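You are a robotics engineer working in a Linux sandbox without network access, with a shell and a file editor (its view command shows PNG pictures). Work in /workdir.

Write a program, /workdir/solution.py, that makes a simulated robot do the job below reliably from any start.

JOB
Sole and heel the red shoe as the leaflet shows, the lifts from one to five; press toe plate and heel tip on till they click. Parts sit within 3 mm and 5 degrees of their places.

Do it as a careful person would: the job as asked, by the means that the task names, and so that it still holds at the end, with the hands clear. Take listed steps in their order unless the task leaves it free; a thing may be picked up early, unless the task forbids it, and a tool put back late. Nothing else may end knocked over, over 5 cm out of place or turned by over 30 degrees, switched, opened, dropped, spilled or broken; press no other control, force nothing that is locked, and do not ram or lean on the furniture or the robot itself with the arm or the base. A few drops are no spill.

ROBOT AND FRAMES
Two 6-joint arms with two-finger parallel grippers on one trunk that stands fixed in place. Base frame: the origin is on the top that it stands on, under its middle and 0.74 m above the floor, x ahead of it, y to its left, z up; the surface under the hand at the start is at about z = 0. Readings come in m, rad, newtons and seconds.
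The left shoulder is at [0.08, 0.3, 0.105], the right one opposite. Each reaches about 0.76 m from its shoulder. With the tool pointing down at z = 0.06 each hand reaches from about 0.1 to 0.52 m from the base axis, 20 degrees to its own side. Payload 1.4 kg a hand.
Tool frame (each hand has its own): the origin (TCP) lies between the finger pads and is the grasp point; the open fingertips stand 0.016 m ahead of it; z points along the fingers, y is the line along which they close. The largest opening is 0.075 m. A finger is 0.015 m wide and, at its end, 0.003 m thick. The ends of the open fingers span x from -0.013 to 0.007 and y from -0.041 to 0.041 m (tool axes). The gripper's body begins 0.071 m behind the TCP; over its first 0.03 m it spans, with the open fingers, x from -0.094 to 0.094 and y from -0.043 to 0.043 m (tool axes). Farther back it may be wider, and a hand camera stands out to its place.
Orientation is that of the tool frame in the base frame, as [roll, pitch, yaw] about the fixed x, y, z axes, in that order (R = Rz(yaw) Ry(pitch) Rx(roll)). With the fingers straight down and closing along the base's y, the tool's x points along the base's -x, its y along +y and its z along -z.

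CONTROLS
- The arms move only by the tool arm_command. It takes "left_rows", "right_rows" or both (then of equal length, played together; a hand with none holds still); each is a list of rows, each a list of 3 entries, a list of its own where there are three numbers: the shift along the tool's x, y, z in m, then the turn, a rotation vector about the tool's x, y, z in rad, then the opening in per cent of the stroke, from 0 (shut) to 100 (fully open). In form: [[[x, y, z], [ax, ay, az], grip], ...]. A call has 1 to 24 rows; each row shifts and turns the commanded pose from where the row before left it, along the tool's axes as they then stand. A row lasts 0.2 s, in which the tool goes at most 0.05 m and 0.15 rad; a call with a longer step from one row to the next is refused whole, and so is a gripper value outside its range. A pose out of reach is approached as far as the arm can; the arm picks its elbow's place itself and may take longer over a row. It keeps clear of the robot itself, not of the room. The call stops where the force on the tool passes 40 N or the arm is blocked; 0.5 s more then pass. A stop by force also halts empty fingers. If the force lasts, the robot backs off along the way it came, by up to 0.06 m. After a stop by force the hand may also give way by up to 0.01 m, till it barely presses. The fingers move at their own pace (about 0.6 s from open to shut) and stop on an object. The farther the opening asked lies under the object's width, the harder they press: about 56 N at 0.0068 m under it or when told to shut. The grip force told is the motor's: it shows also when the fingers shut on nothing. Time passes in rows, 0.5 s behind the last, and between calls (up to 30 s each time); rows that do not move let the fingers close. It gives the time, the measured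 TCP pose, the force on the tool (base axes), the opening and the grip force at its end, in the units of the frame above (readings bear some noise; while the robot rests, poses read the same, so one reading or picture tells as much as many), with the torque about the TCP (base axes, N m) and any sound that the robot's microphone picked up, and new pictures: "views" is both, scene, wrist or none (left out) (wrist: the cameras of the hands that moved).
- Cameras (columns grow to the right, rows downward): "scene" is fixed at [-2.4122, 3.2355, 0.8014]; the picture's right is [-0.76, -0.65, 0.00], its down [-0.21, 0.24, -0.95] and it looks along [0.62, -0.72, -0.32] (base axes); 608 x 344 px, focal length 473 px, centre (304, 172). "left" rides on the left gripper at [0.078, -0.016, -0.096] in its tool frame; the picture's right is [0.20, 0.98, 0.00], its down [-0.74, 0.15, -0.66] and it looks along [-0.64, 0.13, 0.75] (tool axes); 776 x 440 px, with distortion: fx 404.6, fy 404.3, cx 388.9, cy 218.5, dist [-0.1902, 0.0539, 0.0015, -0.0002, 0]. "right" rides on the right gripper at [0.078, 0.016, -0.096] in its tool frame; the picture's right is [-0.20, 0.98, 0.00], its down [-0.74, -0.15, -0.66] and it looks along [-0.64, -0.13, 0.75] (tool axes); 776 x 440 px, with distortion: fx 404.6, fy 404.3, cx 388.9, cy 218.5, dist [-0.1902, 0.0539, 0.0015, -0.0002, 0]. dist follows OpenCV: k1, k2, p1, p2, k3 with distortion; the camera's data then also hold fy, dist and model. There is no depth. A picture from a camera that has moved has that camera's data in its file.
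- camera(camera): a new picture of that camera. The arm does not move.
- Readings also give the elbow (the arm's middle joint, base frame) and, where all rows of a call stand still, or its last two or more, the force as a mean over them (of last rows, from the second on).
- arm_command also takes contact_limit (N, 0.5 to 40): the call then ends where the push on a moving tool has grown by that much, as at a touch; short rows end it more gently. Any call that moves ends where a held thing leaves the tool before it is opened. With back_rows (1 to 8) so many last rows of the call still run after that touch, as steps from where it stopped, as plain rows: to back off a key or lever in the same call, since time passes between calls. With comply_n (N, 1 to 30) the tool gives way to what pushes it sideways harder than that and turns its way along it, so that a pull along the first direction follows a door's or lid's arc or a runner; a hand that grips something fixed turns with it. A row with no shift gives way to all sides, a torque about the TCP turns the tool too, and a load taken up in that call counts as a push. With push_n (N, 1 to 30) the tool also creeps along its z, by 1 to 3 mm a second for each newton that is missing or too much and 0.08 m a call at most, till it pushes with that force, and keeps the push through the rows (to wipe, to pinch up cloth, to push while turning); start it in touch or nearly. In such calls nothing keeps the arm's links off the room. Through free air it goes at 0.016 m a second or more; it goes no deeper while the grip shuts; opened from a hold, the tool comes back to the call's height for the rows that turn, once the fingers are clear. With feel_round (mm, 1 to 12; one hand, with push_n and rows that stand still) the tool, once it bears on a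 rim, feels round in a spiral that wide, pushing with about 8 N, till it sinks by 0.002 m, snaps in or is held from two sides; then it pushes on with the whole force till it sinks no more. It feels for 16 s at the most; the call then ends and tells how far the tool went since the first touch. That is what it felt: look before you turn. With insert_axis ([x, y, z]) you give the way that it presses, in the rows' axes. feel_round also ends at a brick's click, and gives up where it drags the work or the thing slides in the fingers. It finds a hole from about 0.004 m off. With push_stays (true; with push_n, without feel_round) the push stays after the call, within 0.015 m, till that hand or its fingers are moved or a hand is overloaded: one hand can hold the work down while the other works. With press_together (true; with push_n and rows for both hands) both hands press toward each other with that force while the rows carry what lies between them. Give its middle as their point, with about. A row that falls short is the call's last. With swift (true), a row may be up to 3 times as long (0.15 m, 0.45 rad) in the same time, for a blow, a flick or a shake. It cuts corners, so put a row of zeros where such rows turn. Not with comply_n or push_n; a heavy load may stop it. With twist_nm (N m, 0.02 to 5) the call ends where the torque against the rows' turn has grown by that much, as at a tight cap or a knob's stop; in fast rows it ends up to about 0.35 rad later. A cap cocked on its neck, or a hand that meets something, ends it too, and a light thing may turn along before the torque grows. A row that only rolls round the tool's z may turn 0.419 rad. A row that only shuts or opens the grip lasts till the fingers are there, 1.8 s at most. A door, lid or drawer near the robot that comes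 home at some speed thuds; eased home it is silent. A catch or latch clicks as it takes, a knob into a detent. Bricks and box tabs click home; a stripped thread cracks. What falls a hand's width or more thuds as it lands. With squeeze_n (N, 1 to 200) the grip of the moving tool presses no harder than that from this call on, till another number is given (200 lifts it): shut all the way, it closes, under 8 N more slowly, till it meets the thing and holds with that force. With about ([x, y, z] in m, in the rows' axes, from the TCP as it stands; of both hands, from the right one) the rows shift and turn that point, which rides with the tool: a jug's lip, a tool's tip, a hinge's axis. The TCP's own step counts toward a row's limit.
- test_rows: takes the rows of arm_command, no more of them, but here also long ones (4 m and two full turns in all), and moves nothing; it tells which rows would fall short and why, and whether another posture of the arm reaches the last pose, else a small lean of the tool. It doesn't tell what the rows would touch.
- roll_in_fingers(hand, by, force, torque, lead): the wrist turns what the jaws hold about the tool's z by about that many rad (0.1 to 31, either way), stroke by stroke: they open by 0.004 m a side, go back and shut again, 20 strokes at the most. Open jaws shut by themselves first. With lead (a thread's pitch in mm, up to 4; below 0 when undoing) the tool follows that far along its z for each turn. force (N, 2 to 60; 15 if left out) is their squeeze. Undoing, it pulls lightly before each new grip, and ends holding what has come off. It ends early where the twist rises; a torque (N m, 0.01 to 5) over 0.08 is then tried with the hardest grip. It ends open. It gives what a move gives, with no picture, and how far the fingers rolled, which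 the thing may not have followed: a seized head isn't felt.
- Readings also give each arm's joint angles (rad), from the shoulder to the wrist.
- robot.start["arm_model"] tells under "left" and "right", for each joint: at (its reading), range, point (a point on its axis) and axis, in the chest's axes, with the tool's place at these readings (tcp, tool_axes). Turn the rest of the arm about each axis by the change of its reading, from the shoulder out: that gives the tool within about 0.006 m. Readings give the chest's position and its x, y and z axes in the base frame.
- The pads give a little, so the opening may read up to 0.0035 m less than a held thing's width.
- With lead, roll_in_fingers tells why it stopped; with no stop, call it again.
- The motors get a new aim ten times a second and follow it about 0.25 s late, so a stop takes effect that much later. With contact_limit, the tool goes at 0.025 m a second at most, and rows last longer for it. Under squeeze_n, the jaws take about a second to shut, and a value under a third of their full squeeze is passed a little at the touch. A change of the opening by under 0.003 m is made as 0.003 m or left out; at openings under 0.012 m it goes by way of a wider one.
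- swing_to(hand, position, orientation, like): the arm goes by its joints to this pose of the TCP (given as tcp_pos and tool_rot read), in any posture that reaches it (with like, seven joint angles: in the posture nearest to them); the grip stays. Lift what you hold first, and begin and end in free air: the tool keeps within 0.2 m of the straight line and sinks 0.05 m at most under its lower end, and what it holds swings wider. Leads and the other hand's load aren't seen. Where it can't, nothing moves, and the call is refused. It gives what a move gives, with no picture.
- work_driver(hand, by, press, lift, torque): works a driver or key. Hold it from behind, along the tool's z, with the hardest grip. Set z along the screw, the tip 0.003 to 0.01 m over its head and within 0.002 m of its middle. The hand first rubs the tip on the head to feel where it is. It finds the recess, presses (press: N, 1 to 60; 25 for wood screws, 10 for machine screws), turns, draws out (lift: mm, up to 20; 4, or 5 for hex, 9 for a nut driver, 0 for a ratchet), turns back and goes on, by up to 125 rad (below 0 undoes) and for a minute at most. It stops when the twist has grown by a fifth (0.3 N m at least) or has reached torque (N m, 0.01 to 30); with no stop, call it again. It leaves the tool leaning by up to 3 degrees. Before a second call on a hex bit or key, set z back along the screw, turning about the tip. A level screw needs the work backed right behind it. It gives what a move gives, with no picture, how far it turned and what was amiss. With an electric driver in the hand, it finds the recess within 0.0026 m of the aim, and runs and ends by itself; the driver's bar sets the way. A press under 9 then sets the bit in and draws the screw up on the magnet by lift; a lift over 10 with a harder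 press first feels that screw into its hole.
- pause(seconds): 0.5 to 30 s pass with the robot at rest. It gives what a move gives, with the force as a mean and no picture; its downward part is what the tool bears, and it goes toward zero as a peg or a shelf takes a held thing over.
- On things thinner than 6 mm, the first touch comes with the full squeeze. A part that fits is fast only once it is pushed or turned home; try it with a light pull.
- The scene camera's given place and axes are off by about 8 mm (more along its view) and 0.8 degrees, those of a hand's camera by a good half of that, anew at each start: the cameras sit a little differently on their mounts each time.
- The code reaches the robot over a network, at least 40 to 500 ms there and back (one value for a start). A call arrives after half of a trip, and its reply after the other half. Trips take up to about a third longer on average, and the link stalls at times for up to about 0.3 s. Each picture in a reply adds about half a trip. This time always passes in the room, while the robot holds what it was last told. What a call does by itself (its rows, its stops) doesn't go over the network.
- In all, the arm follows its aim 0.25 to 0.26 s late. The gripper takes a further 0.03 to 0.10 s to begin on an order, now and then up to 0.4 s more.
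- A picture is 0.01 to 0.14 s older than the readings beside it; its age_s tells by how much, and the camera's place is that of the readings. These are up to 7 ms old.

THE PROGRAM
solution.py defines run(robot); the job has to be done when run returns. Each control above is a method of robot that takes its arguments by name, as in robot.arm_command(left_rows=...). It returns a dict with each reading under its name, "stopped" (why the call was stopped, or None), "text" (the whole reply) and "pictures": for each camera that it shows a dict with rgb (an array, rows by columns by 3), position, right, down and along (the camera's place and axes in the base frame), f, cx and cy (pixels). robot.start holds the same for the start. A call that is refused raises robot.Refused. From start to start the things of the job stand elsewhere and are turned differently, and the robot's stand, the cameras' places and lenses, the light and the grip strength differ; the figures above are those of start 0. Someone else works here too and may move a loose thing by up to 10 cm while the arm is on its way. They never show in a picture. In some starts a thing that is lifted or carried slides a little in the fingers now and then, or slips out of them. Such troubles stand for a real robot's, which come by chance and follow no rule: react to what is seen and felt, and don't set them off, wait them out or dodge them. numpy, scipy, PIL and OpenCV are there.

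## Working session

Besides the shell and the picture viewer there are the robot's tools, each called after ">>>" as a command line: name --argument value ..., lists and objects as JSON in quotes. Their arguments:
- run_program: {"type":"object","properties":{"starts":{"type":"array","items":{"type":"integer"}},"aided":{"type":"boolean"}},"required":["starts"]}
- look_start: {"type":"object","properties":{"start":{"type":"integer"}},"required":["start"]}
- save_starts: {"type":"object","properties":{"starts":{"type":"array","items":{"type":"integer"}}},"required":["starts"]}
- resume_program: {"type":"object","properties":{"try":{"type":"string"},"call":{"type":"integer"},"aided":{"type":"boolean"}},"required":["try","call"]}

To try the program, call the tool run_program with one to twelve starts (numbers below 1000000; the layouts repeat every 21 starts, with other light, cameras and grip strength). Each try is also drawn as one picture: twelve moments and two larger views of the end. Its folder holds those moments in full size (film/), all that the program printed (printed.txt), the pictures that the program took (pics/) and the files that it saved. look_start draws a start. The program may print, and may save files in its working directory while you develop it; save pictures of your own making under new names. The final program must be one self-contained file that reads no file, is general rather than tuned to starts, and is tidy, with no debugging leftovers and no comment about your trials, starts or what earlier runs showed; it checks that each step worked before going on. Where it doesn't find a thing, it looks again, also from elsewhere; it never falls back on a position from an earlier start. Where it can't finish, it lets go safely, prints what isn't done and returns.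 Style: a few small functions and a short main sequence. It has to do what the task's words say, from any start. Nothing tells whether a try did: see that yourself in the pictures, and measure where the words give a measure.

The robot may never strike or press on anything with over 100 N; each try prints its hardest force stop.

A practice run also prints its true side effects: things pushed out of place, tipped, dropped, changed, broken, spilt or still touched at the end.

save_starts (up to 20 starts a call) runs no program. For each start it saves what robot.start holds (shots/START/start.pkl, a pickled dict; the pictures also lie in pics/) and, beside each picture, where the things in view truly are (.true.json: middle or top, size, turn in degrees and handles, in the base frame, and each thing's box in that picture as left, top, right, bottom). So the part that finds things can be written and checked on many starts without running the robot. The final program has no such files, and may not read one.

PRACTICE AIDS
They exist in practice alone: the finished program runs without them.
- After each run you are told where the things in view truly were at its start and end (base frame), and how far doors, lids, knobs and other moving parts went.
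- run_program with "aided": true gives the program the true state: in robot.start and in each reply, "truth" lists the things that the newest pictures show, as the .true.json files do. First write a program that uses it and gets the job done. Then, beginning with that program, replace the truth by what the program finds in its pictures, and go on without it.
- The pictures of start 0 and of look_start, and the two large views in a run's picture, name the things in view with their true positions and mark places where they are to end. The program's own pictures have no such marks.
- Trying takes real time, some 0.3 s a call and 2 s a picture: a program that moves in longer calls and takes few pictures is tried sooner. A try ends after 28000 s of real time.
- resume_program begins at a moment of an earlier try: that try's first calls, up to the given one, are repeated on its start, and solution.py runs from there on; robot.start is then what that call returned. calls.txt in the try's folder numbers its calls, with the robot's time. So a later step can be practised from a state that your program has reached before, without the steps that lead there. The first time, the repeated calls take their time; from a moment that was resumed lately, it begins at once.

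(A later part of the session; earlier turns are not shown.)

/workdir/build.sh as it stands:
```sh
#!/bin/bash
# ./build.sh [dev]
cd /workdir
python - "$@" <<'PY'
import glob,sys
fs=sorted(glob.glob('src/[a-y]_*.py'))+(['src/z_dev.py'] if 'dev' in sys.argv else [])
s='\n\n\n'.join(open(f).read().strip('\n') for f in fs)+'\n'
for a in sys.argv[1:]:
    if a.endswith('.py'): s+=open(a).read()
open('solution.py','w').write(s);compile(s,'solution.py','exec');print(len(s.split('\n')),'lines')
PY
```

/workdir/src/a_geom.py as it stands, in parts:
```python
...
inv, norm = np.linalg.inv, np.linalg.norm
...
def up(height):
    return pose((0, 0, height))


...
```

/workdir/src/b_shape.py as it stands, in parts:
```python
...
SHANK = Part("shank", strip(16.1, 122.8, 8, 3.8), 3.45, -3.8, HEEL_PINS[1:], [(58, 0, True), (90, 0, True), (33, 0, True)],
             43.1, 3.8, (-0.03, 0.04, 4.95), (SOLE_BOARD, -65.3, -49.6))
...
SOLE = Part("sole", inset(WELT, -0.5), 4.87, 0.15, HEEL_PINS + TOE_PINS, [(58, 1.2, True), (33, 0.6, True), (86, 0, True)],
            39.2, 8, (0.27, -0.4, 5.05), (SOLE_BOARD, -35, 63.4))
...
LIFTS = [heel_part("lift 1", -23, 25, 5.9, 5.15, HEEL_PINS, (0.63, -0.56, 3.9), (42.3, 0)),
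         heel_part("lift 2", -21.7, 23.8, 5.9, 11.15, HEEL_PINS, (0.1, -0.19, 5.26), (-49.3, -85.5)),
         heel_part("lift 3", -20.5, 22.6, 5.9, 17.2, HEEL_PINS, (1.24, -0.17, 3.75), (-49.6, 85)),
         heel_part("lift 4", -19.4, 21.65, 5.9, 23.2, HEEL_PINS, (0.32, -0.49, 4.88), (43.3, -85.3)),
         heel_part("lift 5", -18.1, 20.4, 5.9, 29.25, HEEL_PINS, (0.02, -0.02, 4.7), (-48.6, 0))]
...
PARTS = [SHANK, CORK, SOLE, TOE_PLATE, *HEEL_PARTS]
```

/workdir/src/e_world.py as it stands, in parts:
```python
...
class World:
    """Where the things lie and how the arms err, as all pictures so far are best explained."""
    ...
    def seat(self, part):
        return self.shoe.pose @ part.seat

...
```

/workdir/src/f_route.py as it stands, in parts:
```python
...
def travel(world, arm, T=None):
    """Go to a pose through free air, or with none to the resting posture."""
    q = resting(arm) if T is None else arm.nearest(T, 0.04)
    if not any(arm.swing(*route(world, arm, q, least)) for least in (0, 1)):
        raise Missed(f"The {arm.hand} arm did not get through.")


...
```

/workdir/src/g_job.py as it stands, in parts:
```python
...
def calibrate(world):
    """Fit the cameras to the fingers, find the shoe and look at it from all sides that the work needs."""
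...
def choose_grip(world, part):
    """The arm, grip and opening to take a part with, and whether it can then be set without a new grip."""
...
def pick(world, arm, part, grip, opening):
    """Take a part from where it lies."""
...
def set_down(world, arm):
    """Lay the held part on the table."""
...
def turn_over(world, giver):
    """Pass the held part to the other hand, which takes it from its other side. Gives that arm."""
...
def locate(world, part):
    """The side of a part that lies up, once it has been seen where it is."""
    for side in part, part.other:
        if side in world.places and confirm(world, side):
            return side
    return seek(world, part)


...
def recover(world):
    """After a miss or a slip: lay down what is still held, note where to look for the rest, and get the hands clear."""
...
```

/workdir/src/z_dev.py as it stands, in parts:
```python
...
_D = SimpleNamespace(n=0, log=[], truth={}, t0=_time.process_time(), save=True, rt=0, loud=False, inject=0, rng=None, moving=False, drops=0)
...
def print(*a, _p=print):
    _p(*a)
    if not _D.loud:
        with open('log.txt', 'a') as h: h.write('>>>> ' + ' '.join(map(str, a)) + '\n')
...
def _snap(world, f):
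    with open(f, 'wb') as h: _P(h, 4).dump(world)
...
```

```bash
cd /workdir && cat > ex11.py <<'E'

def _run(robot):
    world=World(robot);_D.world=world
    _D.rng=np.random.default_rng(int(abs(robot.start['left_tcp_pos'][2])*1e4+robot.start['pictures']['left']['f']*100))
    calibrate(world);locate(world,LIFTS[0]);locate(world,SHANK)
    order=[PARTS[k] for k in _D.rng.permutation([0,1,3,4,5,6,7,8,9])[:6]]+[SOLE]*int(_D.rng.random()<.5)
    for part in order:
        drops=0;lost=False
        for k in range(9):
            try:
                side=locate(world,part)
                x=_D.truth.get(part,{})
                if lost: print('DROP',part.name,'side',side.side,'truth',x.get('centre'),x.get('tilt'),'call',_D.n)
                _snap(world,f'state_{_D.n}_grip.pkl')
                arm, grip, opening, direct = choose_grip(world, side)
                pick(world, arm, side, grip, opening);lost=False
                if drops==2: set_down(world,arm);break
                if not direct:
                    _D.inject,_D.drops=(.3 if drops==0 and side is part else 0),1
                    set_down(world, arm if side is part else turn_over(world, arm));continue
                _D.inject,_D.drops=1,1
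                travel(world, arm, up(part.entry + 0.018) @ world.seat(part) @ inv(arm.grasp))
            except Missed as e:
                _D.inject=0
                if 'slipped' in str(e): drops+=1;lost=True
                else: print(e,_D.n)
                recover(world);_snap(world,f'state_{_D.n}_lost.pkl')
            except Failed as e:
                x=_D.truth.get(part,{});print('FAILED',e,x.get('centre'),x.get('tilt'),'call',_D.n);_D.inject=0;recover(world);break
            _D.inject=0
E
./build.sh dev ex11.py
```

```text
1727 lines
```

>>> run_program --starts '[32,36,37,38]' --aided true

```text
start 32: the program ran to its end; ended at 1507 s after 1021 calls; force stops 0; side effects: none; picture: runs/029_start32/film.png
truly, at the start (base frame, m): cork filler middle [0.286, 0.353, 0.022], turned -82.0 degrees; leather sole middle [0.385, 0.421, 0.04], turned -82.0 degrees; heel lift middle [0.168, -0.073, 0.023], turned -101.0 degrees; heel lift middle [0.335, -0.107, 0.023], turned -101.0 degrees; heel lift middle [0.15, -0.165, 0.023], turned -101.0 degrees; heel lift middle [0.251, -0.092, 0.023], turned -101.0 degrees; parts board middle [0.326, 0.413, 0.027], turned -82.0 degrees; leaflet middle [0.609, 0.173, 0.133], turned -90.0 degrees; parts board middle [0.242, -0.139, 0.01], turned -101.0 degrees
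truly, at the end (base frame, m): shank middle [0.169, 0.155, 0.007], turned 61.0 degrees; cork filler middle [0.19, 0.097, 0.002], turned 179.0 degrees; leather sole middle [0.396, 0.426, 0.04], turned -85.0 degrees; heel lift middle [0.234, -0.179, 0.023], turned -101.0 degrees; heel lift middle [0.144, 0.043, 0.003], turned -160.0 degrees; heel lift middle [0.149, 0.221, 0.003], turned 74.0 degrees; heel lift middle [0.15, -0.165, 0.023], turned -101.0 degrees; heel lift middle [0.251, -0.092, 0.023], turned -101.0 degrees; toe plate middle [0.235, 0.098, 0.004], turned -48.0 degrees; rubber heel tip middle [0.205, 0.026, 0.003], turned -119.0 degrees; parts board middle [0.242, -0.139, 0.01], turned -101.0 degrees; parts board middle [0.326, 0.413, 0.027], turned -82.0 degrees; leaflet middle [0.609, 0.173, 0.133], turned -90.0 degrees
DROP cork filler side -1 truth [0.263, 0.365, 0.02] 162 call 65
DROP cork filler side 1 truth [0.246, 0.093, 0.002] 0 call 135
DROP toe plate side -1 truth [0.232, 0.099, 0.004] 175 call 193
FAILED the toe plate lies out of reach [0.232, 0.099, 0.004] 175 call 193
Something is in the hand's way at the lift 3. 242
Something is in the hand's way at the lift 3. 257
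Something is in the hand's way at the lift 3. 272
Something is in the hand's way at the lift 3. 297
DROP lift 3 side 1 truth [0.162, 0.163, 0.003] 0 call 337
DROP lift 3 side -1 truth [0.149, 0.221, 0.003] 180 call 369
FAILED the lift 3 lies out of reach [0.149, 0.221, 0.003] 180 call 373
DROP shank side 1 truth [0.33, 0.365, 0.015] 23 call 401
DROP shank side 1 truth [0.188, 0.117, 0.009] 25 call 486
DROP heel tip side 1 truth [0.205, 0.02, 0.003] 0 call 652
DROP lift 2 side -1 truth [0.178, -0.016, 0.007] 169 call 788
cpu 298

start 36: the program ran to its end; ended at 3628 s after 1426 calls; force stops 0; side effects: none; picture: runs/029_start36/film.png
truly, at the start (base frame, m): cork filler middle [0.251, 0.295, 0.022], turned -83.0 degrees; leather sole middle [0.351, 0.362, 0.04], turned -83.0 degrees; heel lift middle [0.347, -0.151, 0.023], turned -101.0 degrees; heel lift middle [0.28, -0.045, 0.023], turned -101.0 degrees; heel lift middle [0.447, -0.077, 0.023], turned -101.0 degrees; toe plate middle [0.259, 0.235, 0.022], turned -83.0 degrees; rubber heel tip middle [0.43, -0.169, 0.023], turned -101.0 degrees; parts board middle [0.293, 0.355, 0.027], turned -83.0 degrees; leaflet middle [0.564, 0.243, 0.133], turned -83.0 degrees; parts board middle [0.354, -0.11, 0.01], turned -101.0 degrees
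truly, at the end (base frame, m): shank middle [0.266, 0.432, 0.016], turned -97.0 degrees; cork filler middle [0.251, 0.295, 0.022], turned -83.0 degrees; leather sole middle [0.34, 0.089, 0.158], turned -89.0 degrees; heel lift middle [0.146, 0.054, 0.003], turned -120.0 degrees; heel lift middle [0.363, -0.063, 0.023], turned -101.0 degrees; rubber heel tip middle [0.43, -0.17, 0.023], turned -101.0 degrees; parts board middle [0.293, 0.355, 0.027], turned -83.0 degrees; leaflet middle [0.572, 0.245, 0.133], turned -84.0 degrees; parts board middle [0.354, -0.11, 0.01], turned -101.0 degrees; knurled nut middle [0.215, 0.79, 0.007], turned -180.0 degrees
Something is in the hand's way at the toe plate. 47
DROP toe plate side 1 truth [0.234, 0.132, 0.002] 0 call 76
DROP toe plate side 1 truth [0.234, 0.173, 0.002] 0 call 100
FAILED the toe plate is not to be seen [0.288, 0.186, 0.008] 150 call 271
DROP lift 1 side 1 truth [0.19, 0.082, 0.003] 0 call 329
DROP lift 1 side 1 truth [0.175, 0.164, 0.003] 0 call 361
DROP lift 3 side 1 truth [0.405, -0.075, 0.011] 0 call 416
Something is in the hand's way at the lift 2. 639
Something is in the hand's way at the lift 2. 649
Something is in the hand's way at the lift 2. 659
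DROP lift 2 side 1 truth [0.145, 0.053, 0.003] 0 call 695
DROP lift 2 side -1 truth [0.253, 0.177, 0.005] 174 call 747
DROP lift 4 side 1 truth [0.202, -0.061, 0.003] 0 call 806
FAILED the shank is not to be seen None None call 1247
DROP sole side 1 truth [0.349, 0.357, 0.04] 0 call 1274
FAILED the sole is not to be seen [0.34, 0.089, 0.158] 9 call 1424
cpu 1791

start 37: the program ran to its end; ended at 777 s after 539 calls; force stops 0; side effects: none; picture: runs/029_start37/film.png
truly, at the start (base frame, m): cork filler middle [0.331, 0.356, 0.022], turned -79.0 degrees; leather sole middle [0.426, 0.43, 0.04], turned -79.0 degrees; heel lift middle [0.25, -0.163, 0.023], turned -110.0 degrees; heel lift middle [0.201, -0.048, 0.023], turned -110.0 degrees; heel lift middle [0.17, -0.136, 0.023], turned -110.0 degrees; heel lift middle [0.28, -0.078, 0.023], turned -110.0 degrees; toe plate middle [0.342, 0.297, 0.022], turned -79.0 degrees; parts board middle [0.368, 0.418, 0.027], turned -79.0 degrees; leaflet middle [0.625, 0.188, 0.133], turned -89.0 degrees; parts board middle [0.264, -0.123, 0.01], turned -110.0 degrees
truly, at the end (base frame, m): cork filler middle [0.276, 0.066, 0.002], turned -109.0 degrees; leather sole middle [0.426, 0.43, 0.04], turned -79.0 degrees; heel lift middle [0.25, -0.163, 0.023], turned -110.0 degrees; heel lift middle [0.199, 0.096, 0.003], turned -180.0 degrees; heel lift middle [0.242, 0.064, 0.006], turned 40.0 degrees; heel lift middle [0.162, -0.22, 0.003], turned -160.0 degrees; heel lift middle [0.201, 0.159, 0.003], turned 140.0 degrees; rubber heel tip middle [0.302, 0.218, 0.013], turned 164.0 degrees; parts board middle [0.264, -0.123, 0.01], turned -110.0 degrees; parts board middle [0.368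, 0.418, 0.027], turned -79.0 degrees
DROP lift 2 side -1 truth [0.116, 0.026, 0.003] 180 call 66
DROP lift 2 side -1 truth [0.235, 0.175, 0.003] 180 call 133
Something is in the hand's way at the lift 2. 138
DROP lift 2 side -1 truth [0.235, 0.175, 0.003] 180 call 143
DROP lift 5 side 1 truth [0.217, 0.16, 0.003] 0 call 228
DROP lift 5 side 1 truth [0.228, 0.152, 0.003] 0 call 252
DROP heel tip side -1 truth [0.302, 0.218, 0.013] 157 call 406
FAILED the heel tip lies out of reach [0.302, 0.218, 0.013] 157 call 406
DROP cork filler side -1 truth [0.276, 0.066, 0.002] 0 call 440
FAILED the cork filler lies out of reach [0.276, 0.066, 0.002] 0 call 440
DROP lift 3 side 1 truth [0.242, 0.064, 0.006] 6 call 472
Something is in the hand's way at the lift 3. 477
DROP lift 3 side 1 truth [0.242, 0.064, 0.006] 6 call 482
FAILED the lift 3 lies out of reach [0.242, 0.064, 0.006] 6 call 482
FAILED the lift 4 lies out of reach [0.162, -0.22, 0.003] 0 call 537
cpu 175

start 38: the program ran to its end; ended at 2700 s after 989 calls; force stops 0; side effects: none; picture: runs/029_start38/film.png
truly, at the start (base frame, m): cork filler middle [0.254, 0.347, 0.022], turned -112.0 degrees; leather sole middle [0.374, 0.357, 0.04], turned -112.0 degrees; heel lift middle [0.319, -0.185, 0.023], turned -84.0 degrees; heel lift middle [0.226, -0.103, 0.023], turned -84.0 degrees; heel lift middle [0.395, -0.086, 0.023], turned -84.0 degrees; heel lift middle [0.235, -0.196, 0.023], turned -84.0 degrees; heel lift middle [0.31, -0.096, 0.023], turned -84.0 degrees; rubber heel tip middle [0.404, -0.18, 0.023], turned -84.0 degrees; parts board middle [0.32, 0.379, 0.027], turned -112.0 degrees; parts board middle [0.315, -0.144, 0.01], turned -84.0 degrees; leaflet middle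 [0.606, 0.208, 0.133], turned -88.0 degrees
truly, at the end (base frame, m): shank middle [0.337, 0.296, 0.064], turned -102.0 degrees; cork filler middle [0.185, -0.039, 0.002], turned -147.0 degrees; leather sole middle [0.374, 0.357, 0.04], turned -112.0 degrees; heel lift middle [0.319, -0.185, 0.023], turned -84.0 degrees; heel lift middle [0.168, -0.105, 0.021], turned -100.0 degrees; heel lift middle [0.395, -0.086, 0.023], turned -84.0 degrees; heel lift middle [0.205, 0.186, 0.003], turned 141.0 degrees; toe plate middle [0.219, 0.1, 0.002], turned 24.0 degrees; rubber heel tip middle [0.261, 0.147, 0.003], turned -36.0 degrees; parts board middle [0.319, 0.378, 0.027], turned -112.0 degrees; parts board middle [0.315, -0.144, 0.01], turned -84.0 degrees; leaflet middle [0.606, 0.208, 0.133], turned -88.0 degrees
DROP cork filler side 1 truth [0.233, 0.129, 0.002] 0 call 59
DROP cork filler side -1 truth [0.13, 0.009, 0.002] 180 call 94
DROP lift 5 side 1 truth [0.172, 0.098, 0.005] 6 call 173
DROP lift 5 side -1 truth [0.234, 0.166, 0.003] 180 call 222
DROP toe plate side 1 truth [0.267, 0.269, 0.01] 0 call 277
FAILED the toe plate is not to be seen None None call 427
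DROP shank side 1 truth [0.284, 0.446, 0.039] 0 call 460
FAILED the shank is not to be seen None None call 675
FAILED the lift 2 is not to be seen [0.168, -0.105, 0.021] 90 call 815
The heel tip is not where it was. 919
The left arm did not get through. 939
The left arm did not get through. 956
DROP heel tip side -1 truth [0.261, 0.147, 0.003] 180 call 987
FAILED the heel tip lies out of reach [0.261, 0.147, 0.003] 180 call 987
cpu 1201
```

```bash
cd /workdir; grep -B7 "in the hand's way" runs/029_start3[267]/log.txt | grep "grip \|!!\|>>>>" | cut -c12-230; grep -h "leant\|blocked\|would meet" runs/029_*/log.txt | cut -c1-200
```

```text
art32/log.txt-[232 378s] choose_grip lift 3
art32/log.txt-[233 378s]   grip left tilt 15 [ 0.1 -0.   0.   0.   0.  90. ] (np.float64(0.07020749999999999), True) at [162.9 159.4   1.5   0.3  -0.2 -80.1]
art32/log.txt-[242 390s]    !! stopped in row 1 (left hand): the force on the tool changed by as much as w []
art32/log.txt:>>>> Something is in the hand's way at the lift 3. 242
art32/log.txt-[247 396s] choose_grip lift 3
art32/log.txt-[248 396s]   grip left tilt 24 [ 0.1 -0.   0.   0.   0.  90. ] (np.float64(0.07020749999999999), True) at [163.3 159.2   1.1   0.3  -0.4 -80.1]
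art32/log.txt-[257 409s]    !! stopped in row 1 (left hand): the force on the tool changed by as much as w []
art32/log.txt:>>>> Something is in the hand's way at the lift 3. 257
art32/log.txt-[262 416s] choose_grip lift 3
art32/log.txt-[263 416s]   grip left tilt 5 [ 0.1 -0.   0.   0.   0.  90. ] (np.float64(0.07020749999999999), False) at [163.4 159.2   1.    0.2  -0.4 -80.1]
art32/log.txt-[272 426s]    !! stopped in row 1 (left hand): the force on the tool changed by as much as w []
art32/log.txt:>>>> Something is in the hand's way at the lift 3. 272
art32/log.txt:>>>> Something is in the hand's way at the lift 3. 297
art36/log.txt-[37 60s] choose_grip toe plate
art36/log.txt-[38 60s]   grip left tilt 21 [ 0. -0.  0.  0.  0. 90.] (np.float64(0.03577740740740741), True) at [255.  236.1  19.1  -0.    0.  -83. ]
art36/log.txt-[47 71s]    !! stopped in row 1 (left hand): the force on the tool changed by as much as w []
art36/log.txt:>>>> Something is in the hand's way at the toe plate. 47
art36/log.txt-[634 1114s] choose_grip lift 2
art36/log.txt-[635 1114s]   grip right tilt 15 [ 0.1 -0.   0.   0.   0.  90. ] (np.float64(0.07140149999999999), False) at [ 275.2  -45.    20.1    0.3   -0.4 -101. ]
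art36/log.txt-[639 1122s]    !! stopped in row 2 (right hand): the force on the tool changed by as much as  []
art36/log.txt:>>>> Something is in the hand's way at the lift 2. 639
art36/log.txt-[644 1130s] choose_grip lift 2
art36/log.txt-[645 1130s]   grip right tilt 25 [ 0.1 -0.   0.   0.   0.  90. ] (np.float64(0.07140149999999999), False) at [ 275.2  -45.1   20.1    0.3   -0.4 -101. ]
art36/log.txt-[649 1138s]    !! stopped in row 2 (right hand): the force on the tool changed by as much as  []
art36/log.txt:>>>> Something is in the hand's way at the lift 2. 649
art36/log.txt-[654 1146s] choose_grip lift 2
art36/log.txt-[655 1146s]   grip right tilt 35 [ 0.1 -0.   0.   0.   0.  90. ] (np.float64(0.07140149999999999), False) at [ 275.2  -45.    20.1    0.3   -0.4 -101. ]
art36/log.txt-[659 1154s]    !! stopped in row 4 (right hand): the force on the tool changed by as much as  []
art36/log.txt:>>>> Something is in the hand's way at the lift 2. 659
art37/log.txt->>>> DROP lift 2 side -1 truth [0.235, 0.175, 0.003] 180 call 133
art37/log.txt-[133 199s] choose_grip lift 2~
art37/log.txt-[134 199s]   grip left tilt 25 [ 0.1 -0.   0.   0.   0.  90. ] (np.float64(0.07140149999999999), False) at [234.  174.5   2.4   0.2   0.  -55.1]
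art37/log.txt-[138 209s]    !! stopped in row 4 (left hand): the force on the tool changed by as much as w []
art37/log.txt:>>>> Something is in the hand's way at the lift 2. 138
art37/log.txt->>>> DROP lift 3 side 1 truth [0.242, 0.064, 0.006] 6 call 472
art37/log.txt-[472 686s] choose_grip lift 3
art37/log.txt-[473 686s]   grip left tilt 35 [ 0.1 -0.   0.   0.   0.  90. ] (np.float64(0.07020749999999999), False) at [241.2  62.9   4.5  -3.2  -4.9  39.1]
art37/log.txt-[477 696s]    !! stopped in row 3 (left hand): the force on the tool changed by as much as w []
art37/log.txt:>>>> Something is in the hand's way at the lift 3. 477
[517 763s]    !! None ["right hand out of reach, approached as far as the arm can: row 24 (row 24: the arm would meet the robot's body; short by 0.004 m and 0.0 rad)"]
[930 2580s]    !! None ["left hand out of reach, approached as far as the arm can: row 4 (row 4: the arm would meet the robot's body; short by 0.005 m and 0.122 rad)"]
[931 2582s]    !! None ["left hand out of reach, approached as far as the arm can: row 1 (row 1: the arm would meet the robot's body; short by 0.023 m and 0.0 rad)"]
[932 2584s]    !! None ["left hand out of reach, approached as far as the arm can: row 1 (row 1: the arm would meet the robot's body; short by 0.025 m and 0.0 rad)"]
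[933 2586s]    !! None ["left hand out of reach, approached as far as the arm can: row 1 (row 1: the arm would meet the robot's body; short by 0.024 m and 0.0 rad)"]
[934 2589s]    !! None ["left hand out of reach, approached as far as the arm can: row 1 (row 1: the arm would meet the robot's body; short by 0.025 m and 0.0 rad)"]
[935 2591s]    !! None ["left hand out of reach, approached as far as the arm can: row 1 (row 1: the arm would meet the robot's body; short by 0.025 m and 0.0 rad)"]
[936 2593s]    !! None ["left hand out of reach, approached as far as the arm can: row 1 (row 1: the arm would meet the robot's body; short by 0.024 m and 0.0 rad)"]
[937 2594s]    !! None ["left hand out of reach, approached as far as the arm can: row 1 (row 1: the arm would meet the robot's body; short by 0.025 m and 0.0 rad)"]
[938 2596s]    !! None ["left hand out of reach, approached as far as the arm can: row 1 (row 1: the arm would meet the robot's body; short by 0.024 m and 0.0 rad)"]
[939 2598s]    !! None ["left hand out of reach, approached as far as the arm can: row 1 (row 1: the arm would meet the robot's body; short by 0.025 m and 0.0 rad)"]
[955 2622s]    !! None ["left hand out of reach, approached as far as the arm can: row 12 (row 12: the arm would meet the robot's body; short by 0.003 m and 0.017 rad)"]
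[956 2628s]    !! None ["left hand out of reach, approached as far as the arm can: row 14 (row 14: the arm would meet the robot's body; short by 0.009 m and 0.035 rad)"]
```

```bash
cd /workdir && ls && wc -l src/*.py && cat build.sh res.sh && cat src/a_geom.py src/b_shape.py
```

```text
base.py
build.sh
bun.py
c.py
collect.py
cr.py
crop.py
ed.py
ex1.py
ex10.py
ex11.py
ex2.py
ex3.py
ex4.py
ex5.py
ex6.py
ex7.py
ex8.py
ex9.py
feas.py
fing.py
fitkin.py
fr.py
fr2.py
fr3.py
gauge.py
geo.py
kfit.py
kin.py
lib.py
log.txt
mba.py
mba0.py
mkchk.py
mkset.py
models.py
mont.py
new.py
old_src
old_src2
old_src3
old_src4
ortho.py
pics
plot.py
replay.py
res.sh
runs
sfm.py
shots
show.py
solution.py
src
st.py
start0
t1.py
t2.py
t3.py
t4.py
t5.py
t6.py
t7.py
t8.py
t9.py
t_arm.py
t_berth.py
t_calls.py
t_chk.py
t_dark.py
t_fing.py
t_flip.py
t_grip.py
t_link.py
t_link2.py
t_link3.py
t_moved.py
t_plan.py
t_prof.py
t_reach.py
t_read.py
t_shoe.py
t_side.py
t_side2.py
t_spot.py
t_spot2.py
t_surv.py
t_top.py
t_twin.py
t_world.py
tmp
   90 src/a_geom.py
  255 src/b_shape.py
  237 src/c_vision.py
  174 src/d_arm.py
  248 src/e_world.py
   74 src/f_route.py
  463 src/g_job.py
  141 src/z_dev.py
 1682 total
#!/bin/bash
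# ./build.sh [dev]
cd /workdir
python - "$@" <<'PY'
import glob,sys
fs=sorted(glob.glob('src/[a-y]_*.py'))+(['src/z_dev.py'] if 'dev' in sys.argv else [])
s='\n\n\n'.join(open(f).read().strip('\n') for f in fs)+'\n'
for a in sys.argv[1:]:
    if a.endswith('.py'): s+=open(a).read()
open('solution.py','w').write(s);compile(s,'solution.py','exec');print(len(s.split('\n')),'lines')
PY
#!/bin/bash
# ./res.sh statefile ex.py : dev build that resumes from a saved world; ex.py defines _go(world)
cd /workdir
python - "$1" <<'PY'
import sys,base64,zlib
d=base64.b64encode(zlib.compress(open(sys.argv[1],'rb').read())).decode()
open('tmp/_state.py','w').write(f'''
import base64 as _b, zlib as _z
def _run(robot):
    _go(_load(robot, _z.decompress(_b.b64decode("{d}"))))
''')
PY
./build.sh dev tmp/_state.py $2
"""Sole and heel the red shoe.

The hand cameras fit edge models of the shoe, the parts and the fingers. All sightings together calibrate the
arms as the work goes on. The left hand sets every part; the right hand brings it those that it cannot reach.
"""
from collections import Counter, namedtuple
from contextlib import suppress
from functools import lru_cache
from itertools import combinations, product
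from types import SimpleNamespace

import cv2
import numpy as np
from scipy.linalg import block_diag
from scipy.spatial import ConvexHull
from scipy.spatial.transform import Rotation

MM, DEG = 1e-3, np.pi / 180
inv, norm = np.linalg.inv, np.linalg.norm


class Failed(Exception):
    """A step that could not be done."""


class Missed(Failed):
    """A step went wrong in a way that another try can make good."""


# ---------------------------------------------------------------- poses

def pose(shift=(0, 0, 0), turn=(0, 0, 0)):
    """A 4 x 4 pose from a shift and a rotation vector."""
    T = np.eye(4)
    T[:3, :3] = cv2.Rodrigues(np.array(turn, float))[0]
    T[:3, 3] = shift
    return T


def exp(v):
    return pose(v[:3], v[3:])


def log(T):
    R = T[:3, :3]
    sine = np.array([R[2, 1] - R[1, 2], R[0, 2] - R[2, 0], R[1, 0] - R[0, 1]]) / 2
    angle = np.arctan2(norm(sine), (R.trace() - 1) / 2)
    return np.r_[T[:3, 3], angle * unit(sine) if angle < 3 else Rotation.from_matrix(R).as_rotvec()]


def adjoint(T):
    """Carries a small motion from the frame T into the frame that T is given in."""
    (x, y, z), A = T[:3, 3], np.zeros((6, 6))
    A[:3, :3] = A[3:, 3:] = T[:3, :3]
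    A[:3, 3:] = np.array([[0, -z, y], [z, 0, -x], [-y, x, 0]]) @ T[:3, :3]
    return A


def apply(T, points):
    return points @ T[:3, :3].T + T[:3, 3]


def unit(v):
    return v / np.maximum(norm(v, axis=-1, keepdims=True), 1e-12)


def level(place, yaw):
    return pose(place, (0, 0, yaw))


def up(height):
    return pose((0, 0, height))


def heading(T):
    return np.arctan2(T[1, 0], T[0, 0])


def tilt(T):
    return np.arccos(np.clip(T[2, 2], -1, 1))


def pointing(yaw, lean):
    """The tool pointing down, its camera facing along yaw and its fingers leaning forward by lean."""
    return level((0, 0, 0), yaw) @ pose(turn=(0, np.pi - lean, 0))


def spread(shift, turn):
    """Six sizes of a motion, from mm and degrees."""
    return np.r_[np.broadcast_to(shift, 3) * MM, np.broadcast_to(turn, 3) * DEG]
# ---------------------------------------------------------------- shapes

class Shape:
    """Edge points and convex solids of a thing. It is drawn in mm and kept in m."""

    def __init__(self):
        self.points, self.tangents, self.walls = np.zeros((3, 0, 3))
        self.radii, self.slants, self.owners, self.solids = np.zeros(0), np.zeros(0), np.zeros(0, int), []

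    def line(self, corners, wall=0, slant=0.2, radius=0., gap=2., owner=0):
        """Edges through the corners. With a wall (1: right, -1: left) they show only while it faces the eye by slant."""
        corners = np.array(corners, float) * MM
        for a, b in zip(corners, corners[1:]):
            n = max(1, round(norm(b - a) / MM / gap))
            self.points = np.r_[self.points, a + (np.arange(n)[:, None] + 0.5) / n * (b - a)]
            self.tangents = np.r_[self.tangents, [unit(b - a)] * n]
            self.walls = np.r_[self.walls, [wall * unit(np.cross(b - a, [0, 0, 1]))] * n]
            self.radii = np.r_[self.radii, [radius * MM] * n]
            self.slants = np.r_[self.slants, [slant * abs(wall)] * n]
            self.owners = np.r_[self.owners, [owner] * n]
        return self

    def ring(self, x, y, z, radius, owner=0):
        angles = np.linspace(0, 2 * np.pi, 13)
        return self.line([(x + radius * np.cos(a), y + radius * np.sin(a), z) for a in angles], gap=9, owner=owner)

    def solid(self, corners):
        corners = np.array(corners, float) * MM
        self.solids.append((0, np.unique(ConvexHull(corners).equations.round(5), axis=0), corners))
        return self

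    def add(self, other, T):
        """Take in another shape that stands at T."""
        first = 1 + self.owners.max(initial=-1)
        self.points = np.r_[self.points, apply(T, other.points)]
        self.tangents = np.r_[self.tangents, other.tangents @ T[:3, :3].T]
        self.walls = np.r_[self.walls, other.walls @ T[:3, :3].T]
        self.radii, self.slants = np.r_[self.radii, other.radii], np.r_[self.slants, other.slants]
        self.owners = np.r_[self.owners, other.owners + first]
        self.solids += [(owner + first, planes @ inv(T), apply(T, corners)) for owner, planes, corners in other.solids]
        return self

    def distances(self, points):
        """About how far each of the points is from the solids."""
        return np.min([(points @ planes[:, :3].T + planes[:, 3]).max(1) for _, planes, _ in self.solids], axis=0)


# The shoe's frame: the origin is the foot of the rear heel pin, x points to the toe, z up.
BENDS, SHOE_HEIGHT, BLOCK_HEIGHT, BOARD_HEIGHT = (42.1, 114), 118.7 * MM, 20 * MM, 8 * MM
HEEL_PINS, TOE_PINS = [(0, 0), (24, 0)], [(189.2, 4.6), (189.2, -16.5)]
WELT = [(-22.2, -0.6), (-21.8, -5.3), (-20.9, -10), (-15.7, -15), (-7.1, -18.8), (1.9, -21.3), (11.5, -23.4),
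        (23.7, -24.4), (38.4, -25), (62.4, -24.7), (74.8, -27.3), (102.1, -34.5), (121, -38.9), (136, -41.1),
        (148, -40.3), (161.9, -38.7), (174.2, -36.4), (187.9, -31.4), (197.3, -26.5), (202.9, -21.5), (205.7, -15.9),
        (206.5, -6.4), (205.6, 3.1), (202.5, 9.2), (195.9, 15.7), (184.6, 22.1), (173, 27.5), (160.6, 31.1),
        (148.5, 33.9), (135.7, 36.3), (120.5, 35.9), (104, 34.1), (89.5, 32.1), (62.5, 27.7), (38.2, 26.5),
        (23.7, 25.2), (11.5, 23.4), (1.9, 20.8), (-6.4, 17.9), (-14, 14.3), (-19, 10.4), (-21.3, 6.5)]
POCKET = [(128.8, -26.8), (131.8, -29.7), (145.8, -29.2), (160, -27.6), (170.8, -25.6), (179.4, -22.7), (181.4, -20.7),
          (181.4, 10.6), (180, 13.1), (171, 17.4), (160.4, 20.7), (146.4, 24), (134.8, 26.2), (131.1, 25.6),
          (128.9, 23.4)]
TOE = [(181.1, -32.2), (189.6, -28.7), (196.7, -24.8), (201.5, -20.5), (204.2, -15.5), (205, -6.2), (204.1, 2.8),
       (201.4, 8.2), (194.3, 14.9), (181.2, 22.3)]
HEEL = [(0.005, 0.06), (0.019, 0.274), (0.06, 0.421), (0.137, 0.568), (0.252, 0.708), (0.396, 0.838), (0.538, 0.937),
        (0.747, 0.984), (1, 1)]


def rise(x):
    """The height of the welt along the shoe."""
    return np.interp(x, BENDS, (0, 33.9))


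def draped(outline, height, side=1):
    """A closed outline laid over the welt at a height, with corners at its bends; upside down for side -1."""
    outline, corners = np.array(outline, float), []
    for a, b in zip(outline, np.roll(outline, -1, 0)):
        cuts = sorted((x - a[0]) / (b[0] - a[0]) for x in BENDS if (a[0] - x) * (b[0] - x) < 0)
        corners += [a + t * (b - a) for t in [0, *cuts]]
    corners = np.array(corners + corners[:1])
    return np.c_[corners, side * rise(corners[:, 0]) + height]


def sections(corners):
    """The corners of the heel, the waist and the forepart."""
    limits = (-np.inf, *BENDS, np.inf)
    parts = [corners[(corners[:, 0] > a - 1e-6) & (corners[:, 0] < b + 1e-6)] for a, b in zip(limits, limits[1:])]
    return [part for part in parts if len(part) > 2]


def strip(x0, x1, half, r):
    """The outline of a strip with rounded corners."""
    centres = [(x1 - r, half - r), (x0 + r, half - r), (x0 + r, r - half), (x1 - r, r - half)]
    return [(x + r * np.cos(a), y + r * np.sin(a)) for k, (x, y) in enumerate(centres)
            for a in (np.arange(4) * 30 + k * 90) * DEG]


def inset(outline, by):
    outline = np.array(outline)
    inward = unit(np.roll(outline, -1, 0) - outline) @ [[0, 1], [-1, 0]]
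    both = inward + np.roll(inward, 1, 0)
    return outline + by * both / (both * inward).sum(1, keepdims=True)


def heel_outline(back, half):
    side = np.array(HEEL) * (38 - back, half) + (back, 0)
    return np.r_[side * (1, -1), side[::-1]]


def boxes(*spans):
    """A shape of boxes, each given by its spans along x, y and z."""
    shape = Shape()
    for span in spans:
        shape.solid(list(product(*span)))
    return shape


def shoe_shape():
    shape, welt = boxes(((-6, 120), (-43, 40), (-119, -108))), draped(WELT, 0)
    shape.line(welt).line(welt - (0, 0, 3.85), wall=1)
    for hollow in strip(15, 123.9, 8.8, 4.6), POCKET:
        shape.line(draped(hollow, 0)).line(draped(hollow, -3.8), wall=-1)
    for (pins, foot, top, radius), side in product([(HEEL_PINS, 4, 36, 1.95), (TOE_PINS, 37, 41, 1.45)], (1, -1)):
        for x, y in pins:
            shape.line([(x, y, foot), (x, y, top)], radius=radius * side, owner=1)
    for x, y in product((3.9, 110.1), (-32.5, 29.5)):
        shape.ring(x, y, -106.8, 4.95, owner=2)
    for top in sections(welt - (0, 0, 1)):
        shape.solid(np.r_[top, np.c_[top[:, :2], np.interp(top[:, 0], (80, 150, 208), (-62, -15, 12))]])
    return shape.solid([(30 + 20 * np.cos(a), 20 * np.sin(a), z) for a, z in product(range(6), (-60, -103))])


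PINS = boxes(((-2, 2), (-2, 2), (0, 39)), ((22, 26), (-2, 2), (0, 39)))
TRUNK = boxes(((-55, 55), (-55, 55), (0, 80)), ((-25, 25), (-25, 25), (0, 600)),
              *[((60 - x, 60 + x), (side - y, side + y), (0, z))
                for side in (-300, 300) for x, y, z in [(48, 45, 135), (38, 100, 15)]])
SOLE_BOARD = boxes(((-130, 130), (-115, 115), (0, 8)), ((-100, -60), (43, 77), (0, 20)), ((34, 84), (39, 80), (0, 54)),
                   ((-103, -90), (-67, -33), (0, 20)), ((-7, -1), (-67, -33), (0, 54)), ((38, 64), (-63, -37), (0, 20)),
                   ((104, 118), (-64, -36), (0, 20)))
HEEL_BOARD = boxes(((-88, 88), (-125, 125), (0, 8)),
                   *[((x - 17, x + 17), (y - 13, y + 13), (0, 20)) for x, y in product((-46, 46), (-85, 0, 85))])


def finger_shape(width):
    """The outlines of the fingers and the solids of the gripper, in the tool's frame."""
    shape, half = Shape(), width / MM / 2
    for side in 1, -1:
        def place(corners):
            return [(x, side * (y + half), z) for x, y, z in corners]
        shape.line(place([(7.2, 20.6, -42.4), (7.1, 7.62, -11), (7, 2.82, 16.05), (7, 0, 16.05), (-3.8, 0, 16),
                          (-16.9, 0.07, 1.8), (-50.8, 2.45, -35.2)]), gap=1.5)
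        shape.solid(place([(x, y, 16) for x, y in product((7, -3.8), (0, 2.8))]
                          + [(7, 1, -11), (7, 7.6, -11), (-28.6, 1, -11), (-28.6, 5, -11)]))
        shape.solid(place([(7, 1, -11), (7, 7.6, -11), (-28.6, 1, -11), (-28.6, 5, -11), (7, 24, -50), (7, 26, -62),
                           (7, 3, -62), (-75, 3, -62), (-75, 8, -62)]))
        shape.solid(place(product((-5, 9), (-half - 25, 27), (-80, -64))))
    return shape.solid(list(product((-94, 7), (-45, 45), (-100, -71))))


@lru_cache
def hand_points(width):
    """Points all over the hand with its motor and camera, in the tool's frame, and the room that each one needs."""
    body = boxes(((-94, 12), (-45, 45), (-100, -62)), ((-75, 28), (-28, 28), (-190, -100)),
                 ((60, 100), (-38, 38), (-130, -84)))
    solids = finger_shape(width).solids[:-1] + body.solids
    points = np.concatenate([np.linspace(a, b, 13) for _, _, corners in solids for a, b in combinations(corners, 2)])
    cells = (points / np.where(points[:, 2:] > 0, 0.002, 0.009)).round()
    points = points[np.unique(np.c_[cells, points[:, 2] > 0], axis=0, return_index=True)[1]]
    return points, np.interp(points[:, 2], (-0.05, 0.005), (0.006, 0.0015))


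Grip = namedtuple("Grip", "pose hold width")


class Part:
    """A part of the kit. Its frame lies on its underside, at the first of its holds.

    floor: the height of the underside over the welt once it is seated.
    holds: places in the shoe's frame where it can be pinched, and whether across the shoe. It is set by the first.
    entry, rim: how far over its seat it meets its pins, and then a rim or further pins.
    colour: the logarithms of red over green, blue over green, and green.
    home: its board and its place on that.
    other: the same part lying the other way up. The side of the one on its face is -1.
    """

    def __init__(self, name, outline, thick, floor, holes, holds, entry, rim, colour, home, clicks=False, other=None):
        self.name, self.colour, self.clicks, self.across = name, np.array(colour), clicks, holds[0][2]
        self.thick, self.floor, self.entry, self.rim = thick * MM, floor * MM, entry * MM, rim * MM
        self.side, self.black = -1 if other else 1, colour[2] < 3.3

        def underside(x, y):
            return np.array([x, y, self.side * rise(x) + floor]) * MM

        self.seat, self.spare = pose(underside(*holds[0][:2])), (0.8 if clicks else 1.2) * MM
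        shape, top = Shape(), draped(outline, floor + thick, self.side)
        shape.line(top, wall=-1 if self.black else 0, slant=-0.2).line(top - (0, 0, thick), wall=1)
        for x, y in holes:
            shape.ring(x, y, underside(x, y)[2] / MM + thick, 2.15 if clicks else 2.5)
        for corners in sections(top):
            shape.solid(np.r_[corners, corners - (0, 0, thick)])
        self.shape = Shape().add(shape, inv(self.seat))
        self.face = apply(inv(self.seat), draped(inset(outline, 3), floor + thick, self.side) * MM)
        self.pins = np.array([underside(x, y) - self.seat[:3, 3] for x, y in holes]).reshape(-1, 3)
        self.foot = -self.shape.points[:, 2].min()
        heel, toe = top[:, 0].min(), top[:, 0].max()
        self.lying = pose(turn=(0, np.arctan((rise(toe) - rise(heel)) / (heel - BENDS[1] if other else toe - BENDS[0])), 0))
        self.lying = up(-apply(self.lying, self.shape.points)[:, 2].min()) @ self.lying
        self.board, self.home = home[0], pose((home[1] * MM, home[2] * MM, BLOCK_HEIGHT + self.foot))
        self.holds = [self.pinch(inv(self.seat) @ level(underside(x, y), np.pi if across else np.pi / 2))
                      for x, y, across in holds]
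        self.other = other or Part(name, np.array(outline)[::-1] * (1, -1), thick, -floor - thick, [(x, -y) for x, y in holes],
                                   [(x, -y, across) for x, y, across in holds], entry, rim, colour, home, clicks, self)

    def overturned(self):
        """Where the frame of its other side lies."""
        return inv(self.seat) @ pose(turn=(np.pi, 0, 0)) @ self.other.seat

    def pinch(self, frame):
        """Centre a frame between fingers that close along its y; give it with the width there."""
        points = apply(inv(frame), self.shape.points)
        sides = points[np.abs(points[:, 0]) < 5 * MM, 1]
        return frame @ pose((0, (sides.min() + sides.max()) / 2, 0)), np.ptp(sides)

    def grip(self, lean, cant=0, hold=0, turn=0):
        """The tool's pose in the part's frame. The fingers' lower corners end just above the underside."""
        frame, width = self.holds[hold]
        corner = np.array([np.interp(lean, (-0.25, 0.25), (-2, 5)), 0, 16]) * MM
        T = frame @ level((0, 0, 0), turn) @ pose(turn=(cant, 0, 0)) @ pointing(0, lean) @ pose(-corner)
        x, _, z = apply(self.seat @ T, np.array([(7, 0, 16), (-3.8, 0, 16)]) * MM).T
        over = z - self.side * rise(x / MM) * MM - self.floor
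        return Grip(up(self.spare - over.min() - abs(np.tan(cant)) * width / 2) @ T, frame, width)

    def setting_grips(self):
        """The grips in which it can be set, the best first."""
        return [self.grip((-lean if self.across else lean) * DEG) for lean in (15, 18, 21, 24, 28, 32, 12)]


def heel_part(name, back, half, thick, floor, holes, colour, home):
    return Part(name, heel_outline(back, half), thick, floor, holes, [((38 + back) / 2, 0, False), (30, 0, True)],
                39.3 - floor, 2, colour, (HEEL_BOARD, *home), clicks=not holes)


SHANK = Part("shank", strip(16.1, 122.8, 8, 3.8), 3.45, -3.8, HEEL_PINS[1:], [(58, 0, True), (90, 0, True), (33, 0, True)],
             43.1, 3.8, (-0.03, 0.04, 4.95), (SOLE_BOARD, -65.3, -49.6))
CORK = Part("cork filler", inset(POCKET, 1.2), 3.65, -3.8, [], [(155, -3, False), (142, -2, True)],
            3.8, 3.8, (0.39, -0.56, 4.6), (SOLE_BOARD, 52.5, -49.3))
SOLE = Part("sole", inset(WELT, -0.5), 4.87, 0.15, HEEL_PINS + TOE_PINS, [(58, 1.2, True), (33, 0.6, True), (86, 0, True)],
            39.2, 8, (0.27, -0.4, 5.05), (SOLE_BOARD, -35, 63.4))
TOE_PLATE = Part("toe plate", TOE, 4.05, 5.15, TOE_PINS, [(193, -6, False), (182, -5, True)],
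                 4, 0, (0.26, -1.4, 4.55), (SOLE_BOARD, 112.8, -49.6), clicks=True)
LIFTS = [heel_part("lift 1", -23, 25, 5.9, 5.15, HEEL_PINS, (0.63, -0.56, 3.9), (42.3, 0)),
         heel_part("lift 2", -21.7, 23.8, 5.9, 11.15, HEEL_PINS, (0.1, -0.19, 5.26), (-49.3, -85.5)),
         heel_part("lift 3", -20.5, 22.6, 5.9, 17.2, HEEL_PINS, (1.24, -0.17, 3.75), (-49.6, 85)),
         heel_part("lift 4", -19.4, 21.65, 5.9, 23.2, HEEL_PINS, (0.32, -0.49, 4.88), (43.3, -85.3)),
         heel_part("lift 5", -18.1, 20.4, 5.9, 29.25, HEEL_PINS, (0.02, -0.02, 4.7), (-48.6, 0))]
HEEL_TIP = heel_part("heel tip", -17.1, 19.2, 6.35, 35.4, [], (0.06, 0.1, 2.95), (44, 85.2))
HEEL_PARTS = [*LIFTS, HEEL_TIP]
PARTS = [SHANK, CORK, SOLE, TOE_PLATE, *HEEL_PARTS]
```

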